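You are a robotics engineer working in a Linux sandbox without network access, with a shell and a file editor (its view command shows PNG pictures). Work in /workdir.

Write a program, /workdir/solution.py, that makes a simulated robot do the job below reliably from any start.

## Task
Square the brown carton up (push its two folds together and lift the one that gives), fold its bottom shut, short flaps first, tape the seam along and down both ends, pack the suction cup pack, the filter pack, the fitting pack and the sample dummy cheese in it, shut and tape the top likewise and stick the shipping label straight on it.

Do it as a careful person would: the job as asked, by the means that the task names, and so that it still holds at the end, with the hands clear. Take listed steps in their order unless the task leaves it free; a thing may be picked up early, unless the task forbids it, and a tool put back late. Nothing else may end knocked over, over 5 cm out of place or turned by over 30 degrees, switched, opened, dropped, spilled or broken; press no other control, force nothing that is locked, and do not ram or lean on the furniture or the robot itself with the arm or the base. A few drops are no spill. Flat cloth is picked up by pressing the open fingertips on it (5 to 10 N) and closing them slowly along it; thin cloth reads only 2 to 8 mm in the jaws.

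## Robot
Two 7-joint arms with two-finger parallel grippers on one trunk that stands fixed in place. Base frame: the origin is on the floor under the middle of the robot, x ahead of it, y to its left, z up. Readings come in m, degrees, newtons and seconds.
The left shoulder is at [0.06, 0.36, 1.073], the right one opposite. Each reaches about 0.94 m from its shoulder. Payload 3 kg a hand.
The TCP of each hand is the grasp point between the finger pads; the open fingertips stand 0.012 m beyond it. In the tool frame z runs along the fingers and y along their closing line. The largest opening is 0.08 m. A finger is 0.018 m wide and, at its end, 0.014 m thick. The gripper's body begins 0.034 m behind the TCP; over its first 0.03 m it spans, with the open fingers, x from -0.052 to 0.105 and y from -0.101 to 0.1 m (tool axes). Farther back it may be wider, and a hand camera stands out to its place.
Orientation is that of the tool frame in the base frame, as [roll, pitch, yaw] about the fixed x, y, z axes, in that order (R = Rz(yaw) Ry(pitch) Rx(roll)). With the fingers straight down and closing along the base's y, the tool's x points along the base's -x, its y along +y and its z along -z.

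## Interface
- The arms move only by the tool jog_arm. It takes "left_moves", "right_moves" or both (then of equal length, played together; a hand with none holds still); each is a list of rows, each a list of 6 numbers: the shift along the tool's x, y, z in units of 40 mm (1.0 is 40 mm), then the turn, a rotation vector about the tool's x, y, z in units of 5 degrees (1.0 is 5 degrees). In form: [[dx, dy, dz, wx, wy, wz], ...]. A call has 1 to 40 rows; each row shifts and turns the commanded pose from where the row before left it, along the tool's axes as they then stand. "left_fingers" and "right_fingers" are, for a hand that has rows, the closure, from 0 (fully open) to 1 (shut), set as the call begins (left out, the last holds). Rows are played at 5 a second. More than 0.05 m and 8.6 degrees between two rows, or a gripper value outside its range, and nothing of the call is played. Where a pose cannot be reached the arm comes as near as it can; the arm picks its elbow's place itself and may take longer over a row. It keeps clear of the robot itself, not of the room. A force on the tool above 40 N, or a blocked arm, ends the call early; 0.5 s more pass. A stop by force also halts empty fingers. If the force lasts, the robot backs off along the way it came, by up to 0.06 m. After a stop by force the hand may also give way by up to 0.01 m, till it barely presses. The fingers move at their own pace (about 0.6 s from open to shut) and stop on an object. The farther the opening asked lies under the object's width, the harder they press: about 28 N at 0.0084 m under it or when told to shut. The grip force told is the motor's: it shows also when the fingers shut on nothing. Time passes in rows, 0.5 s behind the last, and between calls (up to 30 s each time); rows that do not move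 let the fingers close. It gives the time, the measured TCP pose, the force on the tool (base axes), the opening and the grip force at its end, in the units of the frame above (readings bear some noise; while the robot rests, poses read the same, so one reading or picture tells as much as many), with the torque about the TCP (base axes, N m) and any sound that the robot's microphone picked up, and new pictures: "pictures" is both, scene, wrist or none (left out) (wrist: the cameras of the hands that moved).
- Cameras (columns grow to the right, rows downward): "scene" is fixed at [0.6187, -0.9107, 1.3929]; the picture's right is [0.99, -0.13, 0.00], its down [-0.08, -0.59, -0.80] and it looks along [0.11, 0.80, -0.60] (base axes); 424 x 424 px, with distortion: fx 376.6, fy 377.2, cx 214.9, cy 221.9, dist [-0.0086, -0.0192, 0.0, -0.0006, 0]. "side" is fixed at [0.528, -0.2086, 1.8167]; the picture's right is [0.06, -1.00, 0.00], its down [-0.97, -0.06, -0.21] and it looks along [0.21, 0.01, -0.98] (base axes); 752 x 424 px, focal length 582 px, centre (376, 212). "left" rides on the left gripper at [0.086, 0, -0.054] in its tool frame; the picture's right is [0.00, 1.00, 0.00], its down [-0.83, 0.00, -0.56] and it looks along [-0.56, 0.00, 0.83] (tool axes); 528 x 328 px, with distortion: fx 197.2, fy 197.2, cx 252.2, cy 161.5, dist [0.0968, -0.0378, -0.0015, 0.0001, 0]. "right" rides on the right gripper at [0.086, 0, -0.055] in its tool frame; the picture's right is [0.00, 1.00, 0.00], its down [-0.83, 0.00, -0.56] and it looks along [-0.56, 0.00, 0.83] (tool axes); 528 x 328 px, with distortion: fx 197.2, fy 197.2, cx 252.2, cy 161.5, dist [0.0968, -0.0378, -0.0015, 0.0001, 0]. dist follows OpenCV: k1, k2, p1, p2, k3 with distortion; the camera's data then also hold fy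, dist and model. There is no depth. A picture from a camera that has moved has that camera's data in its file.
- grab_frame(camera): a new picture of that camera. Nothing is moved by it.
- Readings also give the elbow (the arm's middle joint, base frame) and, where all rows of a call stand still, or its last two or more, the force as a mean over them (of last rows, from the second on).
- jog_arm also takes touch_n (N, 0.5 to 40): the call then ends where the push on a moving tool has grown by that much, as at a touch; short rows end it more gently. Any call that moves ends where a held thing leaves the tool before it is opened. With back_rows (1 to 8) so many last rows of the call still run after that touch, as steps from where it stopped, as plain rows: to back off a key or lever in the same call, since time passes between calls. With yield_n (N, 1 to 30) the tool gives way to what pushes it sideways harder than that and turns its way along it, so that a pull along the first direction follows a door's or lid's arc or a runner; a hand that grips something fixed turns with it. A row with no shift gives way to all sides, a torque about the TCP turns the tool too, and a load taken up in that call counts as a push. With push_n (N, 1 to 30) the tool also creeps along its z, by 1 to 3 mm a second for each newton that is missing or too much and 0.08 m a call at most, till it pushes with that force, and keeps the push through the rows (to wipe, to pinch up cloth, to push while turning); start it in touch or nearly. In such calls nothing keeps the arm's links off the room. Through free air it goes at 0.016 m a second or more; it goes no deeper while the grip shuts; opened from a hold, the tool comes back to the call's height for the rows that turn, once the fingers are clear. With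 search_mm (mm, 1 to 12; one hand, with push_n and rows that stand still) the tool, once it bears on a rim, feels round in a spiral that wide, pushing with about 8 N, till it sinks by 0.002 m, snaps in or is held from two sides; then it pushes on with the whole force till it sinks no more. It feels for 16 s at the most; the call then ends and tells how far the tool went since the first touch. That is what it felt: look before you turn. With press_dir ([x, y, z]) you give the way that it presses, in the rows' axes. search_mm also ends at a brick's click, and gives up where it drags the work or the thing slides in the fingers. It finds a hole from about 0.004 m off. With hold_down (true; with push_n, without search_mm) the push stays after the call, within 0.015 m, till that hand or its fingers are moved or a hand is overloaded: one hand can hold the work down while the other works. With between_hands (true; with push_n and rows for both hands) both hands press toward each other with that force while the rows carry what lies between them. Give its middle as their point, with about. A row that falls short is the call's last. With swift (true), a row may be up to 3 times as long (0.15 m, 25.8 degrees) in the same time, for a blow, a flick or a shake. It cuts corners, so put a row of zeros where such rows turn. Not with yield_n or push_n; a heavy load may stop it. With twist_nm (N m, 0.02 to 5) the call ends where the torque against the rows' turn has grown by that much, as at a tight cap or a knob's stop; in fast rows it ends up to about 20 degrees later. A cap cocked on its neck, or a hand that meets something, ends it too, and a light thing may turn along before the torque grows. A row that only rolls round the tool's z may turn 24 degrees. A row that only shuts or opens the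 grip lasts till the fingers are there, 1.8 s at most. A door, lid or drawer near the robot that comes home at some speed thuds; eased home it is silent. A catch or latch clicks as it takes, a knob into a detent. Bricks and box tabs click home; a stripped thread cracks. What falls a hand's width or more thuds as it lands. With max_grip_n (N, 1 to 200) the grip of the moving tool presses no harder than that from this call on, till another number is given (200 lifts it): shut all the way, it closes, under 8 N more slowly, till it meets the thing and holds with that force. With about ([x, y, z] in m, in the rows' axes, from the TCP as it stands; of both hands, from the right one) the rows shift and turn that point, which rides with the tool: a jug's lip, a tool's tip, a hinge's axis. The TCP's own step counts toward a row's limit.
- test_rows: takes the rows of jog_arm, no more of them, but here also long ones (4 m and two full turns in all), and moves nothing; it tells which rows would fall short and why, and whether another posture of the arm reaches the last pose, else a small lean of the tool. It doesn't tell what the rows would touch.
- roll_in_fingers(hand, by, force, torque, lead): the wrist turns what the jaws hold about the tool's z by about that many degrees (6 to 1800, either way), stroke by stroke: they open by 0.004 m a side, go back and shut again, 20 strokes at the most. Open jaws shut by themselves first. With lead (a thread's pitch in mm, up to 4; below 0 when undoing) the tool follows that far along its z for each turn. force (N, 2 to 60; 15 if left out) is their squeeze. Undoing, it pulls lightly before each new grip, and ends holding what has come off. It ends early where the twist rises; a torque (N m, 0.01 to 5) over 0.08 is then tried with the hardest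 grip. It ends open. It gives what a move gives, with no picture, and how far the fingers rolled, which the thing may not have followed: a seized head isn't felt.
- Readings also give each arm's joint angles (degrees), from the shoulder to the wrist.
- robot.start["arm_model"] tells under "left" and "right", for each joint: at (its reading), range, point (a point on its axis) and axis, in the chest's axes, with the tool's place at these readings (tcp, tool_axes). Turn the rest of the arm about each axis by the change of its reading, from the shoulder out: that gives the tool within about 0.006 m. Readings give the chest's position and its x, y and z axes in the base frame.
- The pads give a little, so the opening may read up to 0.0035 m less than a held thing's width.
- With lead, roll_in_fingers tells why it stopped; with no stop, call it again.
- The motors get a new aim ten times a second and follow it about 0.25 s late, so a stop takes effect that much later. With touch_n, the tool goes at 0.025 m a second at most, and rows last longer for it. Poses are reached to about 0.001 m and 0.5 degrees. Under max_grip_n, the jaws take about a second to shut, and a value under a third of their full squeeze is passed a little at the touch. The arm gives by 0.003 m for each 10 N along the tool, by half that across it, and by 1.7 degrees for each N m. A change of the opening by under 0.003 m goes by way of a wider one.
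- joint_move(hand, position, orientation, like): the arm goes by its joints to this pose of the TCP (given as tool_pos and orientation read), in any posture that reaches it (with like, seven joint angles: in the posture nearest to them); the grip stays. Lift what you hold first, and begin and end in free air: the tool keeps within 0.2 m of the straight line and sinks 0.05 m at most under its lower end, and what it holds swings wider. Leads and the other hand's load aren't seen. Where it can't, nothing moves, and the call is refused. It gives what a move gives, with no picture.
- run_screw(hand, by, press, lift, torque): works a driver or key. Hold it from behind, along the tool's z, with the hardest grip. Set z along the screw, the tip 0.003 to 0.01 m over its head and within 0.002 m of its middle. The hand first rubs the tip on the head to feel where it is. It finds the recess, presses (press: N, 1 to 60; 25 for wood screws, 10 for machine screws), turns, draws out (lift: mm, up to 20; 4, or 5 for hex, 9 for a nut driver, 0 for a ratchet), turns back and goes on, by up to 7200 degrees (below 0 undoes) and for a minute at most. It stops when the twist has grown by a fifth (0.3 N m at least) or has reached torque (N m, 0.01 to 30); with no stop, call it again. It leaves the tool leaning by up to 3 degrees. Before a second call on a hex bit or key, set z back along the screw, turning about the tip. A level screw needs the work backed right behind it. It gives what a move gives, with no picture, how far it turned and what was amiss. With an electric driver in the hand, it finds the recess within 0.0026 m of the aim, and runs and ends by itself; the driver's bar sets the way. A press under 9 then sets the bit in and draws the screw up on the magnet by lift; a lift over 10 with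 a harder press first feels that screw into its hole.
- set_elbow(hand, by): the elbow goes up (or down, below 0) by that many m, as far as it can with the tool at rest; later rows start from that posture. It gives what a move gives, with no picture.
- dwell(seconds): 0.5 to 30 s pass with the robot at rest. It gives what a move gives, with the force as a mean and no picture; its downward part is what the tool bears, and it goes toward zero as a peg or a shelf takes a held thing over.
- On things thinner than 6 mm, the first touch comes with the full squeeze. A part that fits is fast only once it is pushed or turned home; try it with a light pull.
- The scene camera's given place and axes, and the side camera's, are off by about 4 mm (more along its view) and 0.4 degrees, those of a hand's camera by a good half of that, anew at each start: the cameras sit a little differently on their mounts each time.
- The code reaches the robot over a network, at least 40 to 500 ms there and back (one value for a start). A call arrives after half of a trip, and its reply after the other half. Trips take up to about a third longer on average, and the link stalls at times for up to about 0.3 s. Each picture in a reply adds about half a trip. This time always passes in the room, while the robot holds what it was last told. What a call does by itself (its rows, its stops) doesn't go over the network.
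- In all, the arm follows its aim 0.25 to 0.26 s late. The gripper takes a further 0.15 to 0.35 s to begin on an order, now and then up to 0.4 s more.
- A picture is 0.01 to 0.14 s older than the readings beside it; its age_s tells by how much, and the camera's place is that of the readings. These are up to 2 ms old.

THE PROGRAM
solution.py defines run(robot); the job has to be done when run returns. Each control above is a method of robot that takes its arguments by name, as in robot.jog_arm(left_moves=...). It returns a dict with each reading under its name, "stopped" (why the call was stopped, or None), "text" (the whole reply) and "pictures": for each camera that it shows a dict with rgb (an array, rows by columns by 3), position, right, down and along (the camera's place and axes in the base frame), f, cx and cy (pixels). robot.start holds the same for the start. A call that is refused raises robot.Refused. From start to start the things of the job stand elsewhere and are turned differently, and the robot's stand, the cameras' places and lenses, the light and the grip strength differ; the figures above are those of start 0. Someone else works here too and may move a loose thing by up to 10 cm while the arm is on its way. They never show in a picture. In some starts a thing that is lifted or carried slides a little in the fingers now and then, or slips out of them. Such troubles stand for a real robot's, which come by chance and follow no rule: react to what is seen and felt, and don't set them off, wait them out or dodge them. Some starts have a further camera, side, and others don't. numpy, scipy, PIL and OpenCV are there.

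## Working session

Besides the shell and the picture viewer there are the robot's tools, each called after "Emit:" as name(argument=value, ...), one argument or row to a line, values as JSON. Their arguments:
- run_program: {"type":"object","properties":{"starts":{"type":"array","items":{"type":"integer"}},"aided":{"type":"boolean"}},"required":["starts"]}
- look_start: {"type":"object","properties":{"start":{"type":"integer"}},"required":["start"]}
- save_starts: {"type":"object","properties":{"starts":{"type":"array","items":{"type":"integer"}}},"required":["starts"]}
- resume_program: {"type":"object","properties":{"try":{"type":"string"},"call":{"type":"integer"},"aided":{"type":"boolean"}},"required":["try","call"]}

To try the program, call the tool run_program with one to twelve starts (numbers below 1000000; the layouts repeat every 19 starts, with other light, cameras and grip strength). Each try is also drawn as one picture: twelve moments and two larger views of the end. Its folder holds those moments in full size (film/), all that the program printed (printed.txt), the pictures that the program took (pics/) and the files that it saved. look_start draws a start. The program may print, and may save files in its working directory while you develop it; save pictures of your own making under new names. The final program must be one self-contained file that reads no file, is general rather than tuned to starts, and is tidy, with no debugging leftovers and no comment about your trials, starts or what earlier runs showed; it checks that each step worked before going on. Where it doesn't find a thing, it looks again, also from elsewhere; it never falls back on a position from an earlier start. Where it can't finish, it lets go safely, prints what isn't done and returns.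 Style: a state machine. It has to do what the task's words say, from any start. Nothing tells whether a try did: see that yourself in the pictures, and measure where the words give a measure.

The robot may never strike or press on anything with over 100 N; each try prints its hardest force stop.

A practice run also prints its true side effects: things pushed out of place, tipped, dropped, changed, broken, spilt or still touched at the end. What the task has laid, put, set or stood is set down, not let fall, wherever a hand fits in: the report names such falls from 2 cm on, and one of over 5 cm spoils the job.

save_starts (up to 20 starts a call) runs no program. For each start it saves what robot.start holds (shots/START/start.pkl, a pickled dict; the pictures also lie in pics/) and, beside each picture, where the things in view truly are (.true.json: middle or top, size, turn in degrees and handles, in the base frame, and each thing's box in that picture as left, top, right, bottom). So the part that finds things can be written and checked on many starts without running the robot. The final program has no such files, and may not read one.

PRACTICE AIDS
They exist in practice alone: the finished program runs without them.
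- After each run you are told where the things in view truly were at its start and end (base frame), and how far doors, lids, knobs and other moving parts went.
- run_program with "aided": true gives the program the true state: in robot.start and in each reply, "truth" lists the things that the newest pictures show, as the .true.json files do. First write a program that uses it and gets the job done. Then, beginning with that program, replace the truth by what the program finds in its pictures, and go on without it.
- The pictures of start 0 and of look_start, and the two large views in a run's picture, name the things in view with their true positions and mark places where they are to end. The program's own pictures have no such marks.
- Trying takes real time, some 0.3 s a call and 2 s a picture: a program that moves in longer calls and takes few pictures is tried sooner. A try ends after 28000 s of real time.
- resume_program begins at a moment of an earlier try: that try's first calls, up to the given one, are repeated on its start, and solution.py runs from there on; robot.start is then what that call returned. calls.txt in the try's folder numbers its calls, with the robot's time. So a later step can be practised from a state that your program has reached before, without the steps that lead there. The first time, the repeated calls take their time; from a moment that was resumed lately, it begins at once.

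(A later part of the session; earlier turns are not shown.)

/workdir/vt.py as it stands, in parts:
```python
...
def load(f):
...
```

Emit:
run_program(
  starts=[103,107,108,110,111,106,109,104],
  aided=true,
)

```text
start 103: the program ran to its end; ended at 143 s after 64 calls; force stops 0; side effects: sp label is still touched; picture: runs/061_start103/film.png
truly, at the start (base frame, m): brown carton middle [0.665, -0.261, 0.742], turned -52.0 degrees; suction cup pack middle [0.64, 0.188, 0.758], turned -123.0 degrees; brown carton inside top [0.631, -0.287, 0.818], turned -52.0 degrees; filter pack middle [0.684, 0.031, 0.76], turned 83.0 degrees; fitting pack middle [0.778, 0.197, 0.754], turned 148.0 degrees; sample dummy cheese middle [0.794, -0.097, 0.758], turned 168.0 degrees; shipping label middle [0.852, 0.049, 0.815], turned -98.0 degrees; brown carton left bottom flap middle [0.581, -0.288, 0.748], turned to 0.0 degrees (shut 90.0, open 0.0); brown carton front bottom flap middle [0.596, -0.314, 0.742], turned to 0.0 degrees (shut 90.0, open 0.0); brown carton left wall middle [0.646, -0.237, 0.748], turned to 2.0 degrees (shut 90.0, open 0.0); brown carton left top flap middle [0.712, -0.187, 0.748], turned to 0.0 degrees (shut 90.0, open 0.0); brown carton back bottom flap middle [0.688, -0.433, 0.751], turned to 0.0 degrees (shut 90.0, open 0.0); brown carton front top flap middle [0.733, -0.209, 0.742], turned to 0.0 degrees (shut 90.0, open 0.0); brown carton back wall middle [0.756, -0.38, 0.751], turned to 178.0 degrees (shut 90.0, open 0.0); brown carton back top flap middle [0.825, -0.327, 0.751], turned to 0.0 degrees (shut 90.0, open 0.0)
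truly, at the end (base frame, m): suction cup pack middle [0.64, 0.188, 0.758], turned -123.0 degrees; brown carton inside top [0.632, -0.287, 0.818], turned -52.0 degrees; filter pack middle [0.691, 0.023, 0.76], turned 86.0 degrees; fitting pack middle [0.778, 0.197, 0.754], turned 148.0 degrees; sample dummy cheese middle [0.794, -0.097, 0.758], turned 168.0 degrees; shipping label middle [0.806, 0.056, 0.854], turned -98.0 degrees; brown carton left top flap middle [0.713, -0.187, 0.748], turned to 0.0 degrees (shut 90.0, open 0.0); brown carton front top flap middle [0.734, -0.209, 0.742], turned to 0.0 degrees (shut 90.0, open 0.0); label feeder middle [0.877, 0.046, 0.777], turned -98.0 degrees; brown carton left wall middle [0.647, -0.238, 0.748], turned to 2.0 degrees (shut 90.0, open 0.0); brown carton back top flap middle [0.825, -0.328, 0.751], turned to 0.0 degrees (shut 90.0, open 0.0); brown carton back wall middle [0.757, -0.38, 0.751], turned to 178.0 degrees (shut 90.0, open 0.0); brown carton left bottom flap middle [0.582, -0.288, 0.748], turned to 0.0 degrees (shut 90.0, open 0.0); brown carton front bottom flap middle [0.597, -0.314, 0.742], turned to 0.0 degrees (shut 90.0, open 0.0); brown carton back bottom flap middle [0.689, -0.433, 0.751], turned to 0.0 degrees (shut 90.0, open 0.0); leaflet middle [1.069, -0.345, 0.873], turned -83.0 degrees
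truly, parts that move: brown carton left bottom flap turns from 90 (shut) to 0 (open) degrees: 0 at the start, 0 to 0 on the way, 0 at the end; brown carton front bottom flap turns from 90 (shut) to 0 (open) degrees: 0 at the start, 0 to 0 on the way, 0 at the end; brown carton left wall turns from 90 (shut) to 0 (open) degrees: 2 at the start, 2 to 2 on the way, 2 at the end; brown carton left top flap turns from 90 (shut) to 0 (open) degrees: 0 at the start, 0 to 0 on the way, 0 at the end; brown carton back bottom flap turns from 90 (shut) to 0 (open) degrees: 0 at the start, 0 to 0 on the way, 0 at the end; brown carton front top flap turns from 90 (shut) to 0 (open) degrees: 0 at the start, 0 to 0 on the way, 0 at the end; brown carton back wall turns from 90 (shut) to 0 (open) degrees: 178 at the start, 178 to 178 on the way, 178 at the end; brown carton back top flap turns from 90 (shut) to 0 (open) degrees: 0 at the start, 0 to 0 on the way, 0 at the end
clear_room: a hand met something on its way in
clear_room: a hand met something on its way in
clear_room: a hand met something on its way in
clear_room: a hand met something on its way in
clear_room: a hand met something on its way in
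Not done: square the carton up; shut and tape its bottom; pack the suction cup pack; pack the filter pack; pack the fitting pack; pack the sample dummy cheese; shut and tape its top; stick the label on

start 107: the program ran to its end; ended at 73 s after 32 calls; force stops 1, the hardest at 40 N; side effects: sp label is still touched; picture: runs/061_start107/film.png
truly, at the start (base frame, m): brown carton middle [0.642, -0.248, 0.742], turned -76.0 degrees; suction cup pack middle [0.665, 0.19, 0.758], turned 158.0 degrees; brown carton inside top [0.601, -0.258, 0.818], turned -76.0 degrees; filter pack middle [0.655, -0.024, 0.76], turned -115.0 degrees; fitting pack middle [0.665, 0.096, 0.754], turned -35.0 degrees; sample dummy cheese middle [0.743, -0.059, 0.758], turned 159.0 degrees; shipping label middle [0.868, -0.026, 0.815], turned -95.0 degrees; brown carton left bottom flap middle [0.554, -0.238, 0.748], turned to 0.0 degrees (shut 90.0, open 0.0); brown carton front bottom flap middle [0.558, -0.268, 0.742], turned to 0.0 degrees (shut 90.0, open 0.0); brown carton back bottom flap middle [0.594, -0.414, 0.751], turned to 0.0 degrees (shut 90.0, open 0.0); brown carton left wall middle [0.634, -0.218, 0.748], turned to 2.0 degrees (shut 90.0, open 0.0); brown carton back wall middle [0.677, -0.393, 0.751], turned to 178.0 degrees (shut 90.0, open 0.0); brown carton left top flap middle [0.714, -0.199, 0.748], turned to 0.0 degrees (shut 90.0, open 0.0); brown carton front top flap middle [0.725, -0.227, 0.742], turned to 0.0 degrees (shut 90.0, open 0.0); brown carton back top flap middle [0.761, -0.373, 0.751], turned to 0.0 degrees (shut 90.0, open 0.0); label feeder middle [0.894, -0.029, 0.777], turned -95.0 degrees
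truly, at the end (base frame, m): brown carton middle [0.642, -0.248, 0.742], turned -76.0 degrees; suction cup pack middle [0.665, 0.19, 0.758], turned 158.0 degrees; brown carton inside top [0.601, -0.258, 0.818], turned -76.0 degrees; filter pack middle [0.655, -0.025, 0.76], turned -115.0 degrees; fitting pack middle [0.665, 0.096, 0.754], turned -35.0 degrees; sample dummy cheese middle [0.743, -0.059, 0.758], turned 159.0 degrees; shipping label middle [0.818, -0.023, 0.855], turned -96.0 degrees; brown carton front top flap middle [0.726, -0.227, 0.742], turned to 0.0 degrees (shut 90.0, open 0.0); brown carton left top flap middle [0.715, -0.199, 0.748], turned to 0.0 degrees (shut 90.0, open 0.0); label feeder middle [0.894, -0.029, 0.777], turned -95.0 degrees; brown carton back top flap middle [0.762, -0.373, 0.751], turned to 0.0 degrees (shut 90.0, open 0.0); brown carton left wall middle [0.635, -0.219, 0.748], turned to 2.0 degrees (shut 90.0, open 0.0); brown carton back wall middle [0.678, -0.393, 0.751], turned to 178.0 degrees (shut 90.0, open 0.0); brown carton left bottom flap middle [0.555, -0.238, 0.748], turned to 0.0 degrees (shut 90.0, open 0.0); brown carton front bottom flap middle [0.558, -0.268, 0.742], turned to 0.0 degrees (shut 90.0, open 0.0); leaflet middle [1.084, -0.305, 0.873], turned -94.0 degrees
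truly, parts that move: brown carton left bottom flap turns from 90 (shut) to 0 (open) degrees: 0 at the start, 0 to 0 on the way, 0 at the end; brown carton front bottom flap turns from 90 (shut) to 0 (open) degrees: 0 at the start, 0 to 0 on the way, 0 at the end; brown carton back bottom flap turns from 90 (shut) to 0 (open) degrees: 0 at the start, 0 to 0 on the way, 0 at the end; brown carton left wall turns from 90 (shut) to 0 (open) degrees: 2 at the start, 2 to 2 on the way, 2 at the end; brown carton back wall turns from 90 (shut) to 0 (open) degrees: 178 at the start, 178 to 178 on the way, 178 at the end; brown carton left top flap turns from 90 (shut) to 0 (open) degrees: 0 at the start, 0 to 0 on the way, 0 at the end; brown carton front top flap turns from 90 (shut) to 0 (open) degrees: 0 at the start, 0 to 0 on the way, 0 at the end; brown carton back top flap turns from 90 (shut) to 0 (open) degrees: 0 at the start, 0 to 0 on the way, 0 at the end
clear_room: stopped in row 9 (left hand): the force on the tool passed its limit at 40 N (the readings are from after the stop); the commanded pose is now the measured one
Not done: square the carton up; shut and tape its bottom; pack the suction cup pack; pack the filter pack; pack the fitting pack; pack the sample dummy cheese; shut and tape its top; stick the label on

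start 108: the program ran to its end; ended at 43 s after 22 calls; force stops 0; side effects: sp label is still touched; picture: runs/061_start108/film.png
truly, at the start (base frame, m): brown carton middle [0.671, -0.153, 0.742], turned -91.0 degrees; suction cup pack middle [0.651, 0.006, 0.758], turned 170.0 degrees; brown carton inside top [0.629, -0.152, 0.818], turned -91.0 degrees; filter pack middle [0.663, 0.101, 0.76], turned 3.0 degrees; fitting pack middle [0.707, 0.178, 0.754], turned -33.0 degrees; sample dummy cheese middle [0.82, 0.076, 0.758], turned 52.0 degrees; shipping label middle [0.898, 0.204, 0.815], turned -73.0 degrees; brown carton back bottom flap middle [0.581, -0.301, 0.751], turned to 0.0 degrees (shut 90.0, open 0.0); brown carton back wall middle [0.667, -0.303, 0.751], turned to 178.0 degrees (shut 90.0, open 0.0); brown carton right bottom flap middle [0.584, -0.331, 0.744], turned to -0.0 degrees (shut 90.0, open 0.0); brown carton front bottom flap middle [0.585, -0.151, 0.742], turned to 0.0 degrees (shut 90.0, open 0.0); brown carton right wall middle [0.667, -0.333, 0.744], turned to 2.0 degrees (shut 90.0, open 0.0); brown carton left bottom flap middle [0.589, -0.121, 0.748], turned to 0.0 degrees (shut 90.0, open 0.0); brown carton left wall middle [0.672, -0.123, 0.748], turned to 2.0 degrees (shut 90.0, open 0.0); brown carton back top flap middle [0.754, -0.305, 0.751], turned to 0.0 degrees (shut 90.0, open 0.0); brown carton right top flap middle [0.749, -0.335, 0.744], turned to -0.0 degrees (shut 90.0, open 0.0)
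truly, at the end (base frame, m): suction cup pack middle [0.651, 0.006, 0.758], turned 170.0 degrees; brown carton inside top [0.629, -0.152, 0.818], turned -91.0 degrees; filter pack middle [0.663, 0.101, 0.76], turned 3.0 degrees; fitting pack middle [0.707, 0.178, 0.754], turned -33.0 degrees; sample dummy cheese middle [0.82, 0.076, 0.758], turned 52.0 degrees; shipping label middle [0.865, 0.195, 0.898], turned -73.0 degrees; brown carton left top flap middle [0.754, -0.125, 0.748], turned to 0.0 degrees (shut 90.0, open 0.0); brown carton front top flap middle [0.757, -0.155, 0.742], turned to 0.0 degrees (shut 90.0, open 0.0); label feeder middle [0.926, 0.213, 0.777], turned -74.0 degrees; brown carton left wall middle [0.672, -0.123, 0.748], turned to 2.0 degrees (shut 90.0, open 0.0); brown carton left bottom flap middle [0.589, -0.121, 0.748], turned to 0.0 degrees (shut 90.0, open 0.0); brown carton front bottom flap middle [0.585, -0.151, 0.742], turned to 0.0 degrees (shut 90.0, open 0.0); brown carton back top flap middle [0.754, -0.305, 0.751], turned to 0.0 degrees (shut 90.0, open 0.0); brown carton back wall middle [0.667, -0.303, 0.751], turned to 178.0 degrees (shut 90.0, open 0.0); brown carton right top flap middle [0.749, -0.335, 0.744], turned to -0.0 degrees (shut 90.0, open 0.0); leaflet middle [1.048, -0.239, 0.873], turned -90.0 degrees
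truly, parts that move: brown carton back bottom flap turns from 90 (shut) to 0 (open) degrees: 0 at the start, 0 to 0 on the way, 0 at the end; brown carton back wall turns from 90 (shut) to 0 (open) degrees: 178 at the start, 178 to 178 on the way, 178 at the end; brown carton right bottom flap turns from 90 (shut) to 0 (open) degrees: -0 at the start, -0 to -0 on the way, -0 at the end; brown carton front bottom flap turns from 90 (shut) to 0 (open) degrees: 0 at the start, 0 to 0 on the way, 0 at the end; brown carton right wall turns from 90 (shut) to 0 (open) degrees: 2 at the start, 2 to 2 on the way, 2 at the end; brown carton left bottom flap turns from 90 (shut) to 0 (open) degrees: 0 at the start, 0 to 0 on the way, 0 at the end; brown carton left wall turns from 90 (shut) to 0 (open) degrees: 2 at the start, 2 to 2 on the way, 2 at the end; brown carton back top flap turns from 90 (shut) to 0 (open) degrees: 0 at the start, 0 to 0 on the way, 0 at the end
Not done: square the carton up; shut and tape its bottom; pack the suction cup pack; pack the filter pack; pack the fitting pack; pack the sample dummy cheese; shut and tape its top; stick the label on

start 110: the program ran to its end; ended at 53 s after 24 calls; force stops 0; side effects: sp label is still touched; picture: runs/061_start110/film.png
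truly, at the start (base frame, m): brown carton middle [0.764, -0.225, 0.742], turned -88.0 degrees; suction cup pack middle [0.646, -0.059, 0.758], turned 93.0 degrees; brown carton inside top [0.721, -0.226, 0.818], turned -88.0 degrees; filter pack middle [0.608, 0.171, 0.76], turned -109.0 degrees; fitting pack middle [0.691, 0.106, 0.754], turned -179.0 degrees; sample dummy cheese middle [0.827, 0.176, 0.758], turned -112.0 degrees; shipping label middle [0.902, 0.055, 0.815], turned -105.0 degrees; brown carton front bottom flap middle [0.677, -0.228, 0.742], turned to 0.0 degrees (shut 90.0, open 0.0); brown carton left bottom flap middle [0.68, -0.198, 0.748], turned to 0.0 degrees (shut 90.0, open 0.0); brown carton back bottom flap middle [0.683, -0.378, 0.751], turned to 0.0 degrees (shut 90.0, open 0.0); brown carton right bottom flap middle [0.688, -0.408, 0.744], turned to -0.0 degrees (shut 90.0, open 0.0); brown carton left wall middle [0.762, -0.195, 0.748], turned to 2.0 degrees (shut 90.0, open 0.0); brown carton back wall middle [0.77, -0.375, 0.751], turned to 178.0 degrees (shut 90.0, open 0.0); brown carton right wall middle [0.771, -0.405, 0.744], turned to 2.0 degrees (shut 90.0, open 0.0)
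truly, at the end (base frame, m): brown carton middle [0.764, -0.225, 0.742], turned -88.0 degrees; suction cup pack middle [0.646, -0.059, 0.758], turned 93.0 degrees; brown carton inside top [0.722, -0.226, 0.818], turned -88.0 degrees; filter pack middle [0.608, 0.171, 0.76], turned -109.0 degrees; fitting pack middle [0.691, 0.106, 0.754], turned -179.0 degrees; sample dummy cheese middle [0.827, 0.176, 0.758], turned -112.0 degrees; shipping label middle [0.855, 0.067, 0.855], turned -105.0 degrees; brown carton left top flap middle [0.845, -0.191, 0.748], turned to 0.0 degrees (shut 90.0, open 0.0); brown carton left wall middle [0.762, -0.195, 0.748], turned to 2.0 degrees (shut 90.0, open 0.0); brown carton front top flap middle [0.85, -0.221, 0.742], turned to 0.0 degrees (shut 90.0, open 0.0); brown carton left bottom flap middle [0.68, -0.198, 0.748], turned to 0.0 degrees (shut 90.0, open 0.0); label feeder middle [0.927, 0.048, 0.777], turned -105.0 degrees; brown carton front bottom flap middle [0.677, -0.228, 0.742], turned to 0.0 degrees (shut 90.0, open 0.0); brown carton back top flap middle [0.856, -0.371, 0.751], turned to 0.0 degrees (shut 90.0, open 0.0); brown carton back wall middle [0.77, -0.375, 0.751], turned to 178.0 degrees (shut 90.0, open 0.0); brown carton back bottom flap middle [0.683, -0.378, 0.751], turned to 0.0 degrees (shut 90.0, open 0.0)
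truly, parts that move: brown carton front bottom flap turns from 90 (shut) to 0 (open) degrees: 0 at the start, 0 to 0 on the way, 0 at the end; brown carton left bottom flap turns from 90 (shut) to 0 (open) degrees: 0 at the start, 0 to 0 on the way, 0 at the end; brown carton back bottom flap turns from 90 (shut) to 0 (open) degrees: 0 at the start, 0 to 0 on the way, 0 at the end; brown carton right bottom flap turns from 90 (shut) to 0 (open) degrees: -0 at the start, -0 to -0 on the way, -0 at the end; brown carton left wall turns from 90 (shut) to 0 (open) degrees: 2 at the start, 2 to 2 on the way, 2 at the end; brown carton back wall turns from 90 (shut) to 0 (open) degrees: 178 at the start, 178 to 178 on the way, 178 at the end; brown carton right wall turns from 90 (shut) to 0 (open) degrees: 2 at the start, 2 to 2 on the way, 2 at the end; brown carton right top flap turns from 90 (shut) to 0 (open) degrees: -0 at the start, -0 to -0 on the way, -0 at the end
Not done: square the carton up; shut and tape its bottom; pack the suction cup pack; pack the filter pack; pack the fitting pack; pack the sample dummy cheese; shut and tape its top; stick the label on

start 111: the program ran to its end; ended at 59 s after 22 calls; force stops 0; side effects: sp label is still touched; picture: runs/061_start111/film.png
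truly, at the start (base frame, m): brown carton middle [0.738, -0.223, 0.742], turned -118.0 degrees; suction cup pack middle [0.696, 0.247, 0.758], turned -66.0 degrees; brown carton inside top [0.7, -0.203, 0.818], turned -118.0 degrees; filter pack middle [0.811, -0.056, 0.76], turned -48.0 degrees; fitting pack middle [0.693, -0.03, 0.754], turned 65.0 degrees; sample dummy cheese middle [0.776, 0.063, 0.758], turned -62.0 degrees; shipping label middle [0.869, 0.128, 0.815], turned -101.0 degrees; brown carton back bottom flap middle [0.592, -0.315, 0.751], turned to 0.0 degrees (shut 90.0, open 0.0); brown carton back wall middle [0.668, -0.355, 0.751], turned to 178.0 degrees (shut 90.0, open 0.0); brown carton right bottom flap middle [0.581, -0.344, 0.744], turned to -0.0 degrees (shut 90.0, open 0.0); brown carton right wall middle [0.654, -0.382, 0.744], turned to 2.0 degrees (shut 90.0, open 0.0); brown carton front bottom flap middle [0.661, -0.182, 0.742], turned to 0.0 degrees (shut 90.0, open 0.0); brown carton back top flap middle [0.745, -0.395, 0.751], turned to 0.0 degrees (shut 90.0, open 0.0); brown carton left bottom flap middle [0.679, -0.158, 0.748], turned to 0.0 degrees (shut 90.0, open 0.0); brown carton right top flap middle [0.727, -0.42, 0.744], turned to -0.0 degrees (shut 90.0, open 0.0); brown carton left wall middle [0.752, -0.196, 0.748], turned to 2.0 degrees (shut 90.0, open 0.0)
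truly, at the end (base frame, m): brown carton middle [0.738, -0.223, 0.742], turned -118.0 degrees; suction cup pack middle [0.696, 0.247, 0.758], turned -66.0 degrees; brown carton inside top [0.7, -0.203, 0.818], turned -118.0 degrees; filter pack middle [0.811, -0.056, 0.76], turned -48.0 degrees; fitting pack middle [0.693, -0.03, 0.754], turned 65.0 degrees; sample dummy cheese middle [0.776, 0.063, 0.758], turned -62.0 degrees; shipping label middle [0.822, 0.137, 0.855], turned -102.0 degrees; brown carton left wall middle [0.752, -0.196, 0.748], turned to 2.0 degrees (shut 90.0, open 0.0); brown carton left bottom flap middle [0.679, -0.158, 0.748], turned to 0.0 degrees (shut 90.0, open 0.0); label feeder middle [0.894, 0.123, 0.777], turned -101.0 degrees; brown carton front bottom flap middle [0.661, -0.182, 0.742], turned to 0.0 degrees (shut 90.0, open 0.0); brown carton left top flap middle [0.825, -0.234, 0.748], turned to 0.0 degrees (shut 90.0, open 0.0); brown carton front top flap middle [0.814, -0.263, 0.742], turned to 0.0 degrees (shut 90.0, open 0.0); brown carton back wall middle [0.668, -0.355, 0.751], turned to 178.0 degrees (shut 90.0, open 0.0); leaflet middle [1.083, -0.217, 0.873], turned -92.0 degrees; brown carton back bottom flap middle [0.592, -0.315, 0.751], turned to 0.0 degrees (shut 90.0, open 0.0)
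truly, parts that move: brown carton back bottom flap turns from 90 (shut) to 0 (open) degrees: 0 at the start, 0 to 0 on the way, 0 at the end; brown carton back wall turns from 90 (shut) to 0 (open) degrees: 178 at the start, 178 to 178 on the way, 178 at the end; brown carton right bottom flap turns from 90 (shut) to 0 (open) degrees: -0 at the start, -0 to -0 on the way, -0 at the end; brown carton right wall turns from 90 (shut) to 0 (open) degrees: 2 at the start, 2 to 2 on the way, 2 at the end; brown carton front bottom flap turns from 90 (shut) to 0 (open) degrees: 0 at the start, 0 to 0 on the way, 0 at the end; brown carton back top flap turns from 90 (shut) to 0 (open) degrees: 0 at the start, 0 to 0 on the way, 0 at the end; brown carton left bottom flap turns from 90 (shut) to 0 (open) degrees: 0 at the start, 0 to 0 on the way, 0 at the end; brown carton right top flap turns from 90 (shut) to 0 (open) degrees: -0 at the start, -0 to -0 on the way, -0 at the end
Not done: square the carton up; shut and tape its bottom; pack the suction cup pack; pack the filter pack; pack the fitting pack; pack the sample dummy cheese; shut and tape its top; stick the label on

start 106: the program ran to its end; ended at 56 s after 26 calls; force stops 0; side effects: sp label is still touched; picture: runs/061_start106/film.png
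truly, at the start (base frame, m): brown carton middle [0.686, -0.232, 0.742], turned -72.0 degrees; suction cup pack middle [0.781, 0.138, 0.758], turned 78.0 degrees; brown carton inside top [0.646, -0.245, 0.818], turned -72.0 degrees; filter pack middle [0.713, -0.043, 0.76], turned 80.0 degrees; fitting pack middle [0.865, -0.016, 0.754], turned 12.0 degrees; sample dummy cheese middle [0.652, 0.159, 0.758], turned -41.0 degrees; shipping label middle [0.89, 0.094, 0.815], turned -93.0 degrees; brown carton left bottom flap middle [0.599, -0.23, 0.748], turned to 0.0 degrees (shut 90.0, open 0.0); brown carton front bottom flap middle [0.604, -0.26, 0.742], turned to 0.0 degrees (shut 90.0, open 0.0); brown carton back bottom flap middle [0.652, -0.402, 0.751], turned to 0.0 degrees (shut 90.0, open 0.0); brown carton right bottom flap middle [0.665, -0.429, 0.744], turned to -0.0 degrees (shut 90.0, open 0.0); brown carton left wall middle [0.677, -0.204, 0.748], turned to 2.0 degrees (shut 90.0, open 0.0); label feeder middle [0.916, 0.093, 0.777], turned -93.0 degrees; brown carton back wall middle [0.734, -0.374, 0.751], turned to 178.0 degrees (shut 90.0, open 0.0); brown carton right wall middle [0.743, -0.403, 0.744], turned to 2.0 degrees (shut 90.0, open 0.0)
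truly, at the end (base frame, m): suction cup pack middle [0.781, 0.138, 0.758], turned 78.0 degrees; brown carton inside top [0.647, -0.245, 0.818], turned -72.0 degrees; filter pack middle [0.713, -0.043, 0.76], turned 80.0 degrees; fitting pack middle [0.865, -0.016, 0.754], turned 12.0 degrees; sample dummy cheese middle [0.652, 0.159, 0.758], turned -41.0 degrees; shipping label middle [0.844, 0.097, 0.855], turned -93.0 degrees; brown carton left top flap middle [0.755, -0.177, 0.748], turned to 0.0 degrees (shut 90.0, open 0.0); brown carton front top flap middle [0.769, -0.205, 0.742], turned to 0.0 degrees (shut 90.0, open 0.0); label feeder middle [0.917, 0.093, 0.777], turned -93.0 degrees; brown carton left wall middle [0.677, -0.203, 0.748], turned to 2.0 degrees (shut 90.0, open 0.0); brown carton back top flap middle [0.816, -0.347, 0.751], turned to 0.0 degrees (shut 90.0, open 0.0); leaflet middle [1.083, -0.227, 0.873], turned -97.0 degrees; brown carton left bottom flap middle [0.599, -0.23, 0.748], turned to 0.0 degrees (shut 90.0, open 0.0); brown carton front bottom flap middle [0.605, -0.259, 0.742], turned to 0.0 degrees (shut 90.0, open 0.0); brown carton back wall middle [0.734, -0.374, 0.751], turned to 178.0 degrees (shut 90.0, open 0.0); brown carton back bottom flap middle [0.652, -0.402, 0.751], turned to 0.0 degrees (shut 90.0, open 0.0)
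truly, parts that move: brown carton left bottom flap turns from 90 (shut) to 0 (open) degrees: 0 at the start, 0 to 0 on the way, 0 at the end; brown carton front bottom flap turns from 90 (shut) to 0 (open) degrees: 0 at the start, 0 to 0 on the way, 0 at the end; brown carton back bottom flap turns from 90 (shut) to 0 (open) degrees: 0 at the start, 0 to 0 on the way, 0 at the end; brown carton right bottom flap turns from 90 (shut) to 0 (open) degrees: -0 at the start, -0 to -0 on the way, -0 at the end; brown carton left wall turns from 90 (shut) to 0 (open) degrees: 2 at the start, 2 to 2 on the way, 2 at the end; brown carton back wall turns from 90 (shut) to 0 (open) degrees: 178 at the start, 178 to 178 on the way, 178 at the end; brown carton right wall turns from 90 (shut) to 0 (open) degrees: 2 at the start, 2 to 2 on the way, 2 at the end; brown carton back top flap turns from 90 (shut) to 0 (open) degrees: 0 at the start, 0 to 0 on the way, 0 at the end
Not done: square the carton up; shut and tape its bottom; pack the suction cup pack; pack the filter pack; pack the fitting pack; pack the sample dummy cheese; shut and tape its top; stick the label on

start 109: the program ran to its end; ended at 42 s after 22 calls; force stops 0; side effects: sp label is still touched; picture: runs/061_start109/film.png
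truly, at the start (base frame, m): brown carton middle [0.771, -0.292, 0.742], turned -80.0 degrees; suction cup pack middle [0.606, 0.098, 0.758], turned 118.0 degrees; brown carton inside top [0.73, -0.299, 0.818], turned -80.0 degrees; filter pack middle [0.666, -0.034, 0.76], turned 58.0 degrees; fitting pack middle [0.809, -0.08, 0.754], turned -12.0 degrees; sample dummy cheese middle [0.725, 0.052, 0.758], turned 159.0 degrees; shipping label middle [0.916, 0.072, 0.815], turned -99.0 degrees; brown carton left bottom flap middle [0.685, -0.277, 0.748], turned to 0.0 degrees (shut 90.0, open 0.0); brown carton front bottom flap middle [0.686, -0.307, 0.742], turned to 0.0 degrees (shut 90.0, open 0.0); brown carton back bottom flap middle [0.713, -0.454, 0.751], turned to 0.0 degrees (shut 90.0, open 0.0); brown carton right bottom flap middle [0.722, -0.483, 0.744], turned to -0.0 degrees (shut 90.0, open 0.0); brown carton left wall middle [0.766, -0.262, 0.748], turned to 2.0 degrees (shut 90.0, open 0.0); brown carton back wall middle [0.798, -0.439, 0.751], turned to 178.0 degrees (shut 90.0, open 0.0); brown carton left top flap middle [0.847, -0.247, 0.748], turned to 0.0 degrees (shut 90.0, open 0.0)
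truly, at the end (base frame, m): brown carton middle [0.772, -0.292, 0.742], turned -80.0 degrees; suction cup pack middle [0.606, 0.098, 0.758], turned 118.0 degrees; brown carton inside top [0.731, -0.299, 0.818], turned -80.0 degrees; filter pack middle [0.666, -0.034, 0.76], turned 58.0 degrees; fitting pack middle [0.809, -0.08, 0.754], turned -12.0 degrees; sample dummy cheese middle [0.725, 0.052, 0.758], turned 159.0 degrees; shipping label middle [0.869, 0.08, 0.856], turned -99.0 degrees; brown carton left top flap middle [0.848, -0.247, 0.748], turned to 0.0 degrees (shut 90.0, open 0.0); label feeder middle [0.941, 0.068, 0.777], turned -99.0 degrees; brown carton left wall middle [0.767, -0.262, 0.748], turned to 2.0 degrees (shut 90.0, open 0.0); brown carton front top flap middle [0.857, -0.276, 0.742], turned to 0.0 degrees (shut 90.0, open 0.0); brown carton left bottom flap middle [0.686, -0.277, 0.748], turned to 0.0 degrees (shut 90.0, open 0.0); brown carton front bottom flap middle [0.687, -0.307, 0.742], turned to 0.0 degrees (shut 90.0, open 0.0); leaflet middle [1.071, -0.287, 0.873], turned -86.0 degrees; brown carton back top flap middle [0.884, -0.424, 0.751], turned to 0.0 degrees (shut 90.0, open 0.0); brown carton back wall middle [0.799, -0.439, 0.751], turned to 178.0 degrees (shut 90.0, open 0.0)
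truly, parts that move: brown carton left bottom flap turns from 90 (shut) to 0 (open) degrees: 0 at the start, 0 to 0 on the way, 0 at the end; brown carton front bottom flap turns from 90 (shut) to 0 (open) degrees: 0 at the start, 0 to 0 on the way, 0 at the end; brown carton back bottom flap turns from 90 (shut) to 0 (open) degrees: 0 at the start, 0 to 0 on the way, 0 at the end; brown carton right bottom flap turns from 90 (shut) to 0 (open) degrees: -0 at the start, -0 to -0 on the way, -0 at the end; brown carton left wall turns from 90 (shut) to 0 (open) degrees: 2 at the start, 2 to 2 on the way, 2 at the end; brown carton back wall turns from 90 (shut) to 0 (open) degrees: 178 at the start, 178 to 178 on the way, 178 at the end; brown carton left top flap turns from 90 (shut) to 0 (open) degrees: 0 at the start, 0 to 0 on the way, 0 at the end; brown carton back top flap turns from 90 (shut) to 0 (open) degrees: 0 at the start, 0 to 0 on the way, 0 at the end
Not done: square the carton up; shut and tape its bottom; pack the suction cup pack; pack the filter pack; pack the fitting pack; pack the sample dummy cheese; shut and tape its top; stick the label on

start 104: the program ran to its end; ended at 49 s after 22 calls; force stops 0; side effects: sp label is still touched; picture: runs/061_start104/film.png
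truly, at the start (base frame, m): brown carton middle [0.695, -0.123, 0.742], turned -72.0 degrees; suction cup pack middle [0.607, 0.221, 0.758], turned -87.0 degrees; brown carton inside top [0.654, -0.136, 0.818], turned -72.0 degrees; filter pack middle [0.799, 0.219, 0.76], turned -42.0 degrees; fitting pack middle [0.731, 0.108, 0.754], turned -4.0 degrees; sample dummy cheese middle [0.602, 0.067, 0.758], turned -93.0 degrees; shipping label middle [0.907, 0.152, 0.815], turned -114.0 degrees; brown carton back bottom flap middle [0.659, -0.292, 0.751], turned to 0.0 degrees (shut 90.0, open 0.0); brown carton back wall middle [0.741, -0.266, 0.751], turned to 178.0 degrees (shut 90.0, open 0.0); brown carton front bottom flap middle [0.612, -0.15, 0.742], turned to 0.0 degrees (shut 90.0, open 0.0); brown carton left bottom flap middle [0.607, -0.12, 0.748], turned to 0.0 degrees (shut 90.0, open 0.0); brown carton left wall middle [0.685, -0.095, 0.748], turned to 2.0 degrees (shut 90.0, open 0.0); brown carton back top flap middle [0.823, -0.239, 0.751], turned to 0.0 degrees (shut 90.0, open 0.0); brown carton front top flap middle [0.777, -0.096, 0.742], turned to 0.0 degrees (shut 90.0, open 0.0); brown carton left top flap middle [0.764, -0.069, 0.748], turned to 0.0 degrees (shut 90.0, open 0.0); blue tape gun middle [0.756, -0.486, 0.769], turned 17.0 degrees
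truly, at the end (base frame, m): brown carton middle [0.695, -0.123, 0.742], turned -72.0 degrees; suction cup pack middle [0.607, 0.221, 0.758], turned -87.0 degrees; brown carton inside top [0.655, -0.136, 0.818], turned -72.0 degrees; filter pack middle [0.817, 0.209, 0.76], turned -43.0 degrees; fitting pack middle [0.731, 0.108, 0.754], turned -4.0 degrees; sample dummy cheese middle [0.602, 0.067, 0.758], turned -93.0 degrees; shipping label middle [0.865, 0.17, 0.855], turned -115.0 degrees; brown carton left top flap middle [0.764, -0.069, 0.748], turned to 0.0 degrees (shut 90.0, open 0.0); brown carton front top flap middle [0.777, -0.096, 0.742], turned to 0.1 degrees (shut 90.0, open 0.0); brown carton left wall middle [0.686, -0.095, 0.748], turned to 2.0 degrees (shut 90.0, open 0.0); label feeder middle [0.93, 0.141, 0.777], turned -114.0 degrees; brown carton left bottom flap middle [0.607, -0.12, 0.748], turned to 0.0 degrees (shut 90.0, open 0.0); brown carton front bottom flap middle [0.613, -0.15, 0.742], turned to 0.0 degrees (shut 90.0, open 0.0); brown carton back top flap middle [0.824, -0.239, 0.751], turned to 0.0 degrees (shut 90.0, open 0.0); brown carton back wall middle [0.742, -0.266, 0.751], turned to 178.0 degrees (shut 90.0, open 0.0); brown carton back bottom flap middle [0.66, -0.293, 0.751], turned to 0.0 degrees (shut 90.0, open 0.0)
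truly, parts that move: brown carton back bottom flap turns from 90 (shut) to 0 (open) degrees: 0 at the start, 0 to 0 on the way, 0 at the end; brown carton back wall turns from 90 (shut) to 0 (open) degrees: 178 at the start, 178 to 178 on the way, 178 at the end; brown carton front bottom flap turns from 90 (shut) to 0 (open) degrees: 0 at the start, 0 to 0 on the way, 0 at the end; brown carton left bottom flap turns from 90 (shut) to 0 (open) degrees: 0 at the start, 0 to 0 on the way, 0 at the end; brown carton left wall turns from 90 (shut) to 0 (open) degrees: 2 at the start, 2 to 2 on the way, 2 at the end; brown carton back top flap turns from 90 (shut) to 0 (open) degrees: 0 at the start, 0 to 0 on the way, 0 at the end; brown carton front top flap turns from 90 (shut) to 0 (open) degrees: 0 at the start, 0 to 0.1 on the way, 0.1 at the end; brown carton left top flap turns from 90 (shut) to 0 (open) degrees: 0 at the start, 0 to 0 on the way, 0 at the end
Not done: square the carton up; shut and tape its bottom; pack the suction cup pack; pack the filter pack; pack the fitting pack; pack the sample dummy cheese; shut and tape its top; stick the label on
```

```bash
cd /workdir; for s in 103 107 108 110 111 106 109 104; do echo == $s; grep -E "OFFSET|_probe:|reach_in" runs/061_start$s/log.txt | tail -4 | cut -c1-120; done; rm -f v/a.png; python3 - <<'E'
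import cv2,glob,numpy as np,pickle,os
rows=[]
for s in (108,110,109,111):
    fs=sorted(glob.glob('runs/061_start%d/shot_*_right.pkl'%s))[-3:]
    ims=[]
    for f in fs:
        p=pickle.load(open(f,'rb')); im=cv2.imdecode(p['rgb'],1)[:,:,::-1]
        ims.append(cv2.resize(im[::-1,::-1][40:220,170:380],None,fx=2.2,fy=2.2,interpolation=cv2.INTER_CUBIC))
    rows.append(np.hstack(ims))
cv2.imwrite('v/a.png',np.vstack(rows))
E
```

```text
== 103
OFFSET 0 0.008 [0.7985 0.0565 0.8319]
# 57 reach_in:1281 t=133 L[0.799 0.056 0.831] F[0.0 -0.7 -1.1] w0.0400 g0 q[50 66 -46 84 -46 -17 -1]
# 60 _probe:2334 t=139 L[0.798 0.056 0.832] F[0.3 0.5 0.9] w0.0000 g34 q[51 67 -47 85 -46 -17 -1]
# 62 _probe:2335 t=143 L[0.759 0.062 0.901] F[-1.1 0.1 0.2] w0.0000 g34 q[59 54 -51 99 -50 -18 -2]
== 107
OFFSET 0 0.008 [ 0.8152 -0.021   0.832 ]
# 25 reach_in:1281 t=60 L[0.815 -0.021 0.831] F[-0.4 -0.3 0.1] w0.0398 g0 q[39 65 -23 68 -61 5 1]
# 28 _probe:2334 t=67 L[0.816 -0.021 0.833] F[0.7 1.2 1.3] w0.0000 g33 q[39 65 -24 68 -61 5 3]
# 30 _probe:2335 t=72 L[0.774 -0.017 0.902] F[0.3 -0.2 0.9] w0.0000 g34 q[46 51 -28 85 -66 3 6]
== 108
OFFSET 0 0.008 [0.8491 0.1901 0.8318]
# 15 reach_in:1281 t=33 L[0.849 0.191 0.831] F[0.0 -0.3 0.6] w0.0399 g0 q[28 58 -24 79 -75 10 20]
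# 18 _probe:2334 t=39 L[0.849 0.190 0.832] F[0.5 0.4 0.3] w0.0046 g44 q[28 58 -24 79 -75 10 20]
# 20 _probe:2335 t=43 L[0.811 0.179 0.902] F[-1.1 -0.9 -1.0] w0.0046 g44 q[33 44 -25 92 -77 11 20]
== 110
OFFSET 0 0.008 [0.8498 0.0687 0.832 ]
# 17 reach_in:1281 t=41 L[0.849 0.067 0.830] F[0.2 -0.7 -0.5] w0.0399 g0 q[29 66 -21 73 -37 -12 -35]
# 20 _probe:2334 t=48 L[0.849 0.068 0.832] F[-1.1 -0.6 1.4] w0.0003 g29 q[30 66 -21 73 -37 -12 -35]
# 22 _probe:2335 t=52 L[0.812 0.078 0.902] F[-0.5 0.0 0.9] w0.0003 g29 q[36 52 -26 91 -39 -15 -34]
== 111
OFFSET 0 0.008 [0.8179 0.137  0.832 ]
# 15 reach_in:1281 t=45 L[0.819 0.139 0.831] F[0.4 0.6 -0.8] w0.0400 g0 q[38 62 -35 90 -34 -23 -29]
# 18 _probe:2334 t=53 L[0.817 0.137 0.834] F[-0.6 -1.7 3.1] w0.0000 g32 q[38 62 -35 90 -34 -23 -29]
# 20 _probe:2335 t=58 L[0.778 0.145 0.901] F[-0.4 0.9 0.1] w0.0000 g32 q[44 49 -40 105 -36 -24 -30]
== 106
OFFSET 0 0.008 [0.8371 0.0965 0.8319]
# 19 reach_in:1281 t=44 L[0.836 0.096 0.832] F[-1.5 -0.8 -0.3] w0.0401 g0 q[40 65 -39 77 -54 -10 2]
# 22 _probe:2334 t=51 L[0.837 0.097 0.833] F[-0.1 -0.3 2.1] w0.0001 g16 q[40 65 -37 77 -54 -9 1]
# 24 _probe:2335 t=55 L[0.799 0.099 0.902] F[0.9 -0.1 0.1] w0.0001 g16 q[48 53 -43 92 -57 -11 2]
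== 109
OFFSET 0 0.008 [0.8637 0.0808 0.8319]
# 15 reach_in:1281 t=32 L[0.864 0.082 0.831] F[-0.5 -0.6 0.0] w0.0399 g0 q[29 67 -23 69 -43 -7 -24]
# 18 _probe:2334 t=39 L[0.865 0.082 0.834] F[1.0 1.6 4.9] w0.0003 g27 q[29 67 -23 69 -43 -7 -24]
# 20 _probe:2335 t=42 L[0.825 0.088 0.902] F[0.8 0.5 -0.2] w0.0000 g27 q[37 53 -30 87 -46 -11 -21]
== 104
OFFSET 0 0.008 [0.8577 0.174  0.8316]
# 15 reach_in:1281 t=37 L[0.857 0.173 0.831] F[-0.6 0.2 3.3] w0.0399 g0 q[-2 62 15 83 -24 -14 -88]
# 18 _probe:2334 t=44 L[0.856 0.174 0.833] F[-6.3 0.5 7.4] w0.0014 g28 q[-3 62 16 84 -26 -15 -89]
# 20 _probe:2335 t=48 L[0.821 0.189 0.901] F[0.3 0.6 -0.3] w0.0003 g28 q[-6 48 16 99 -27 -16 -86]
```

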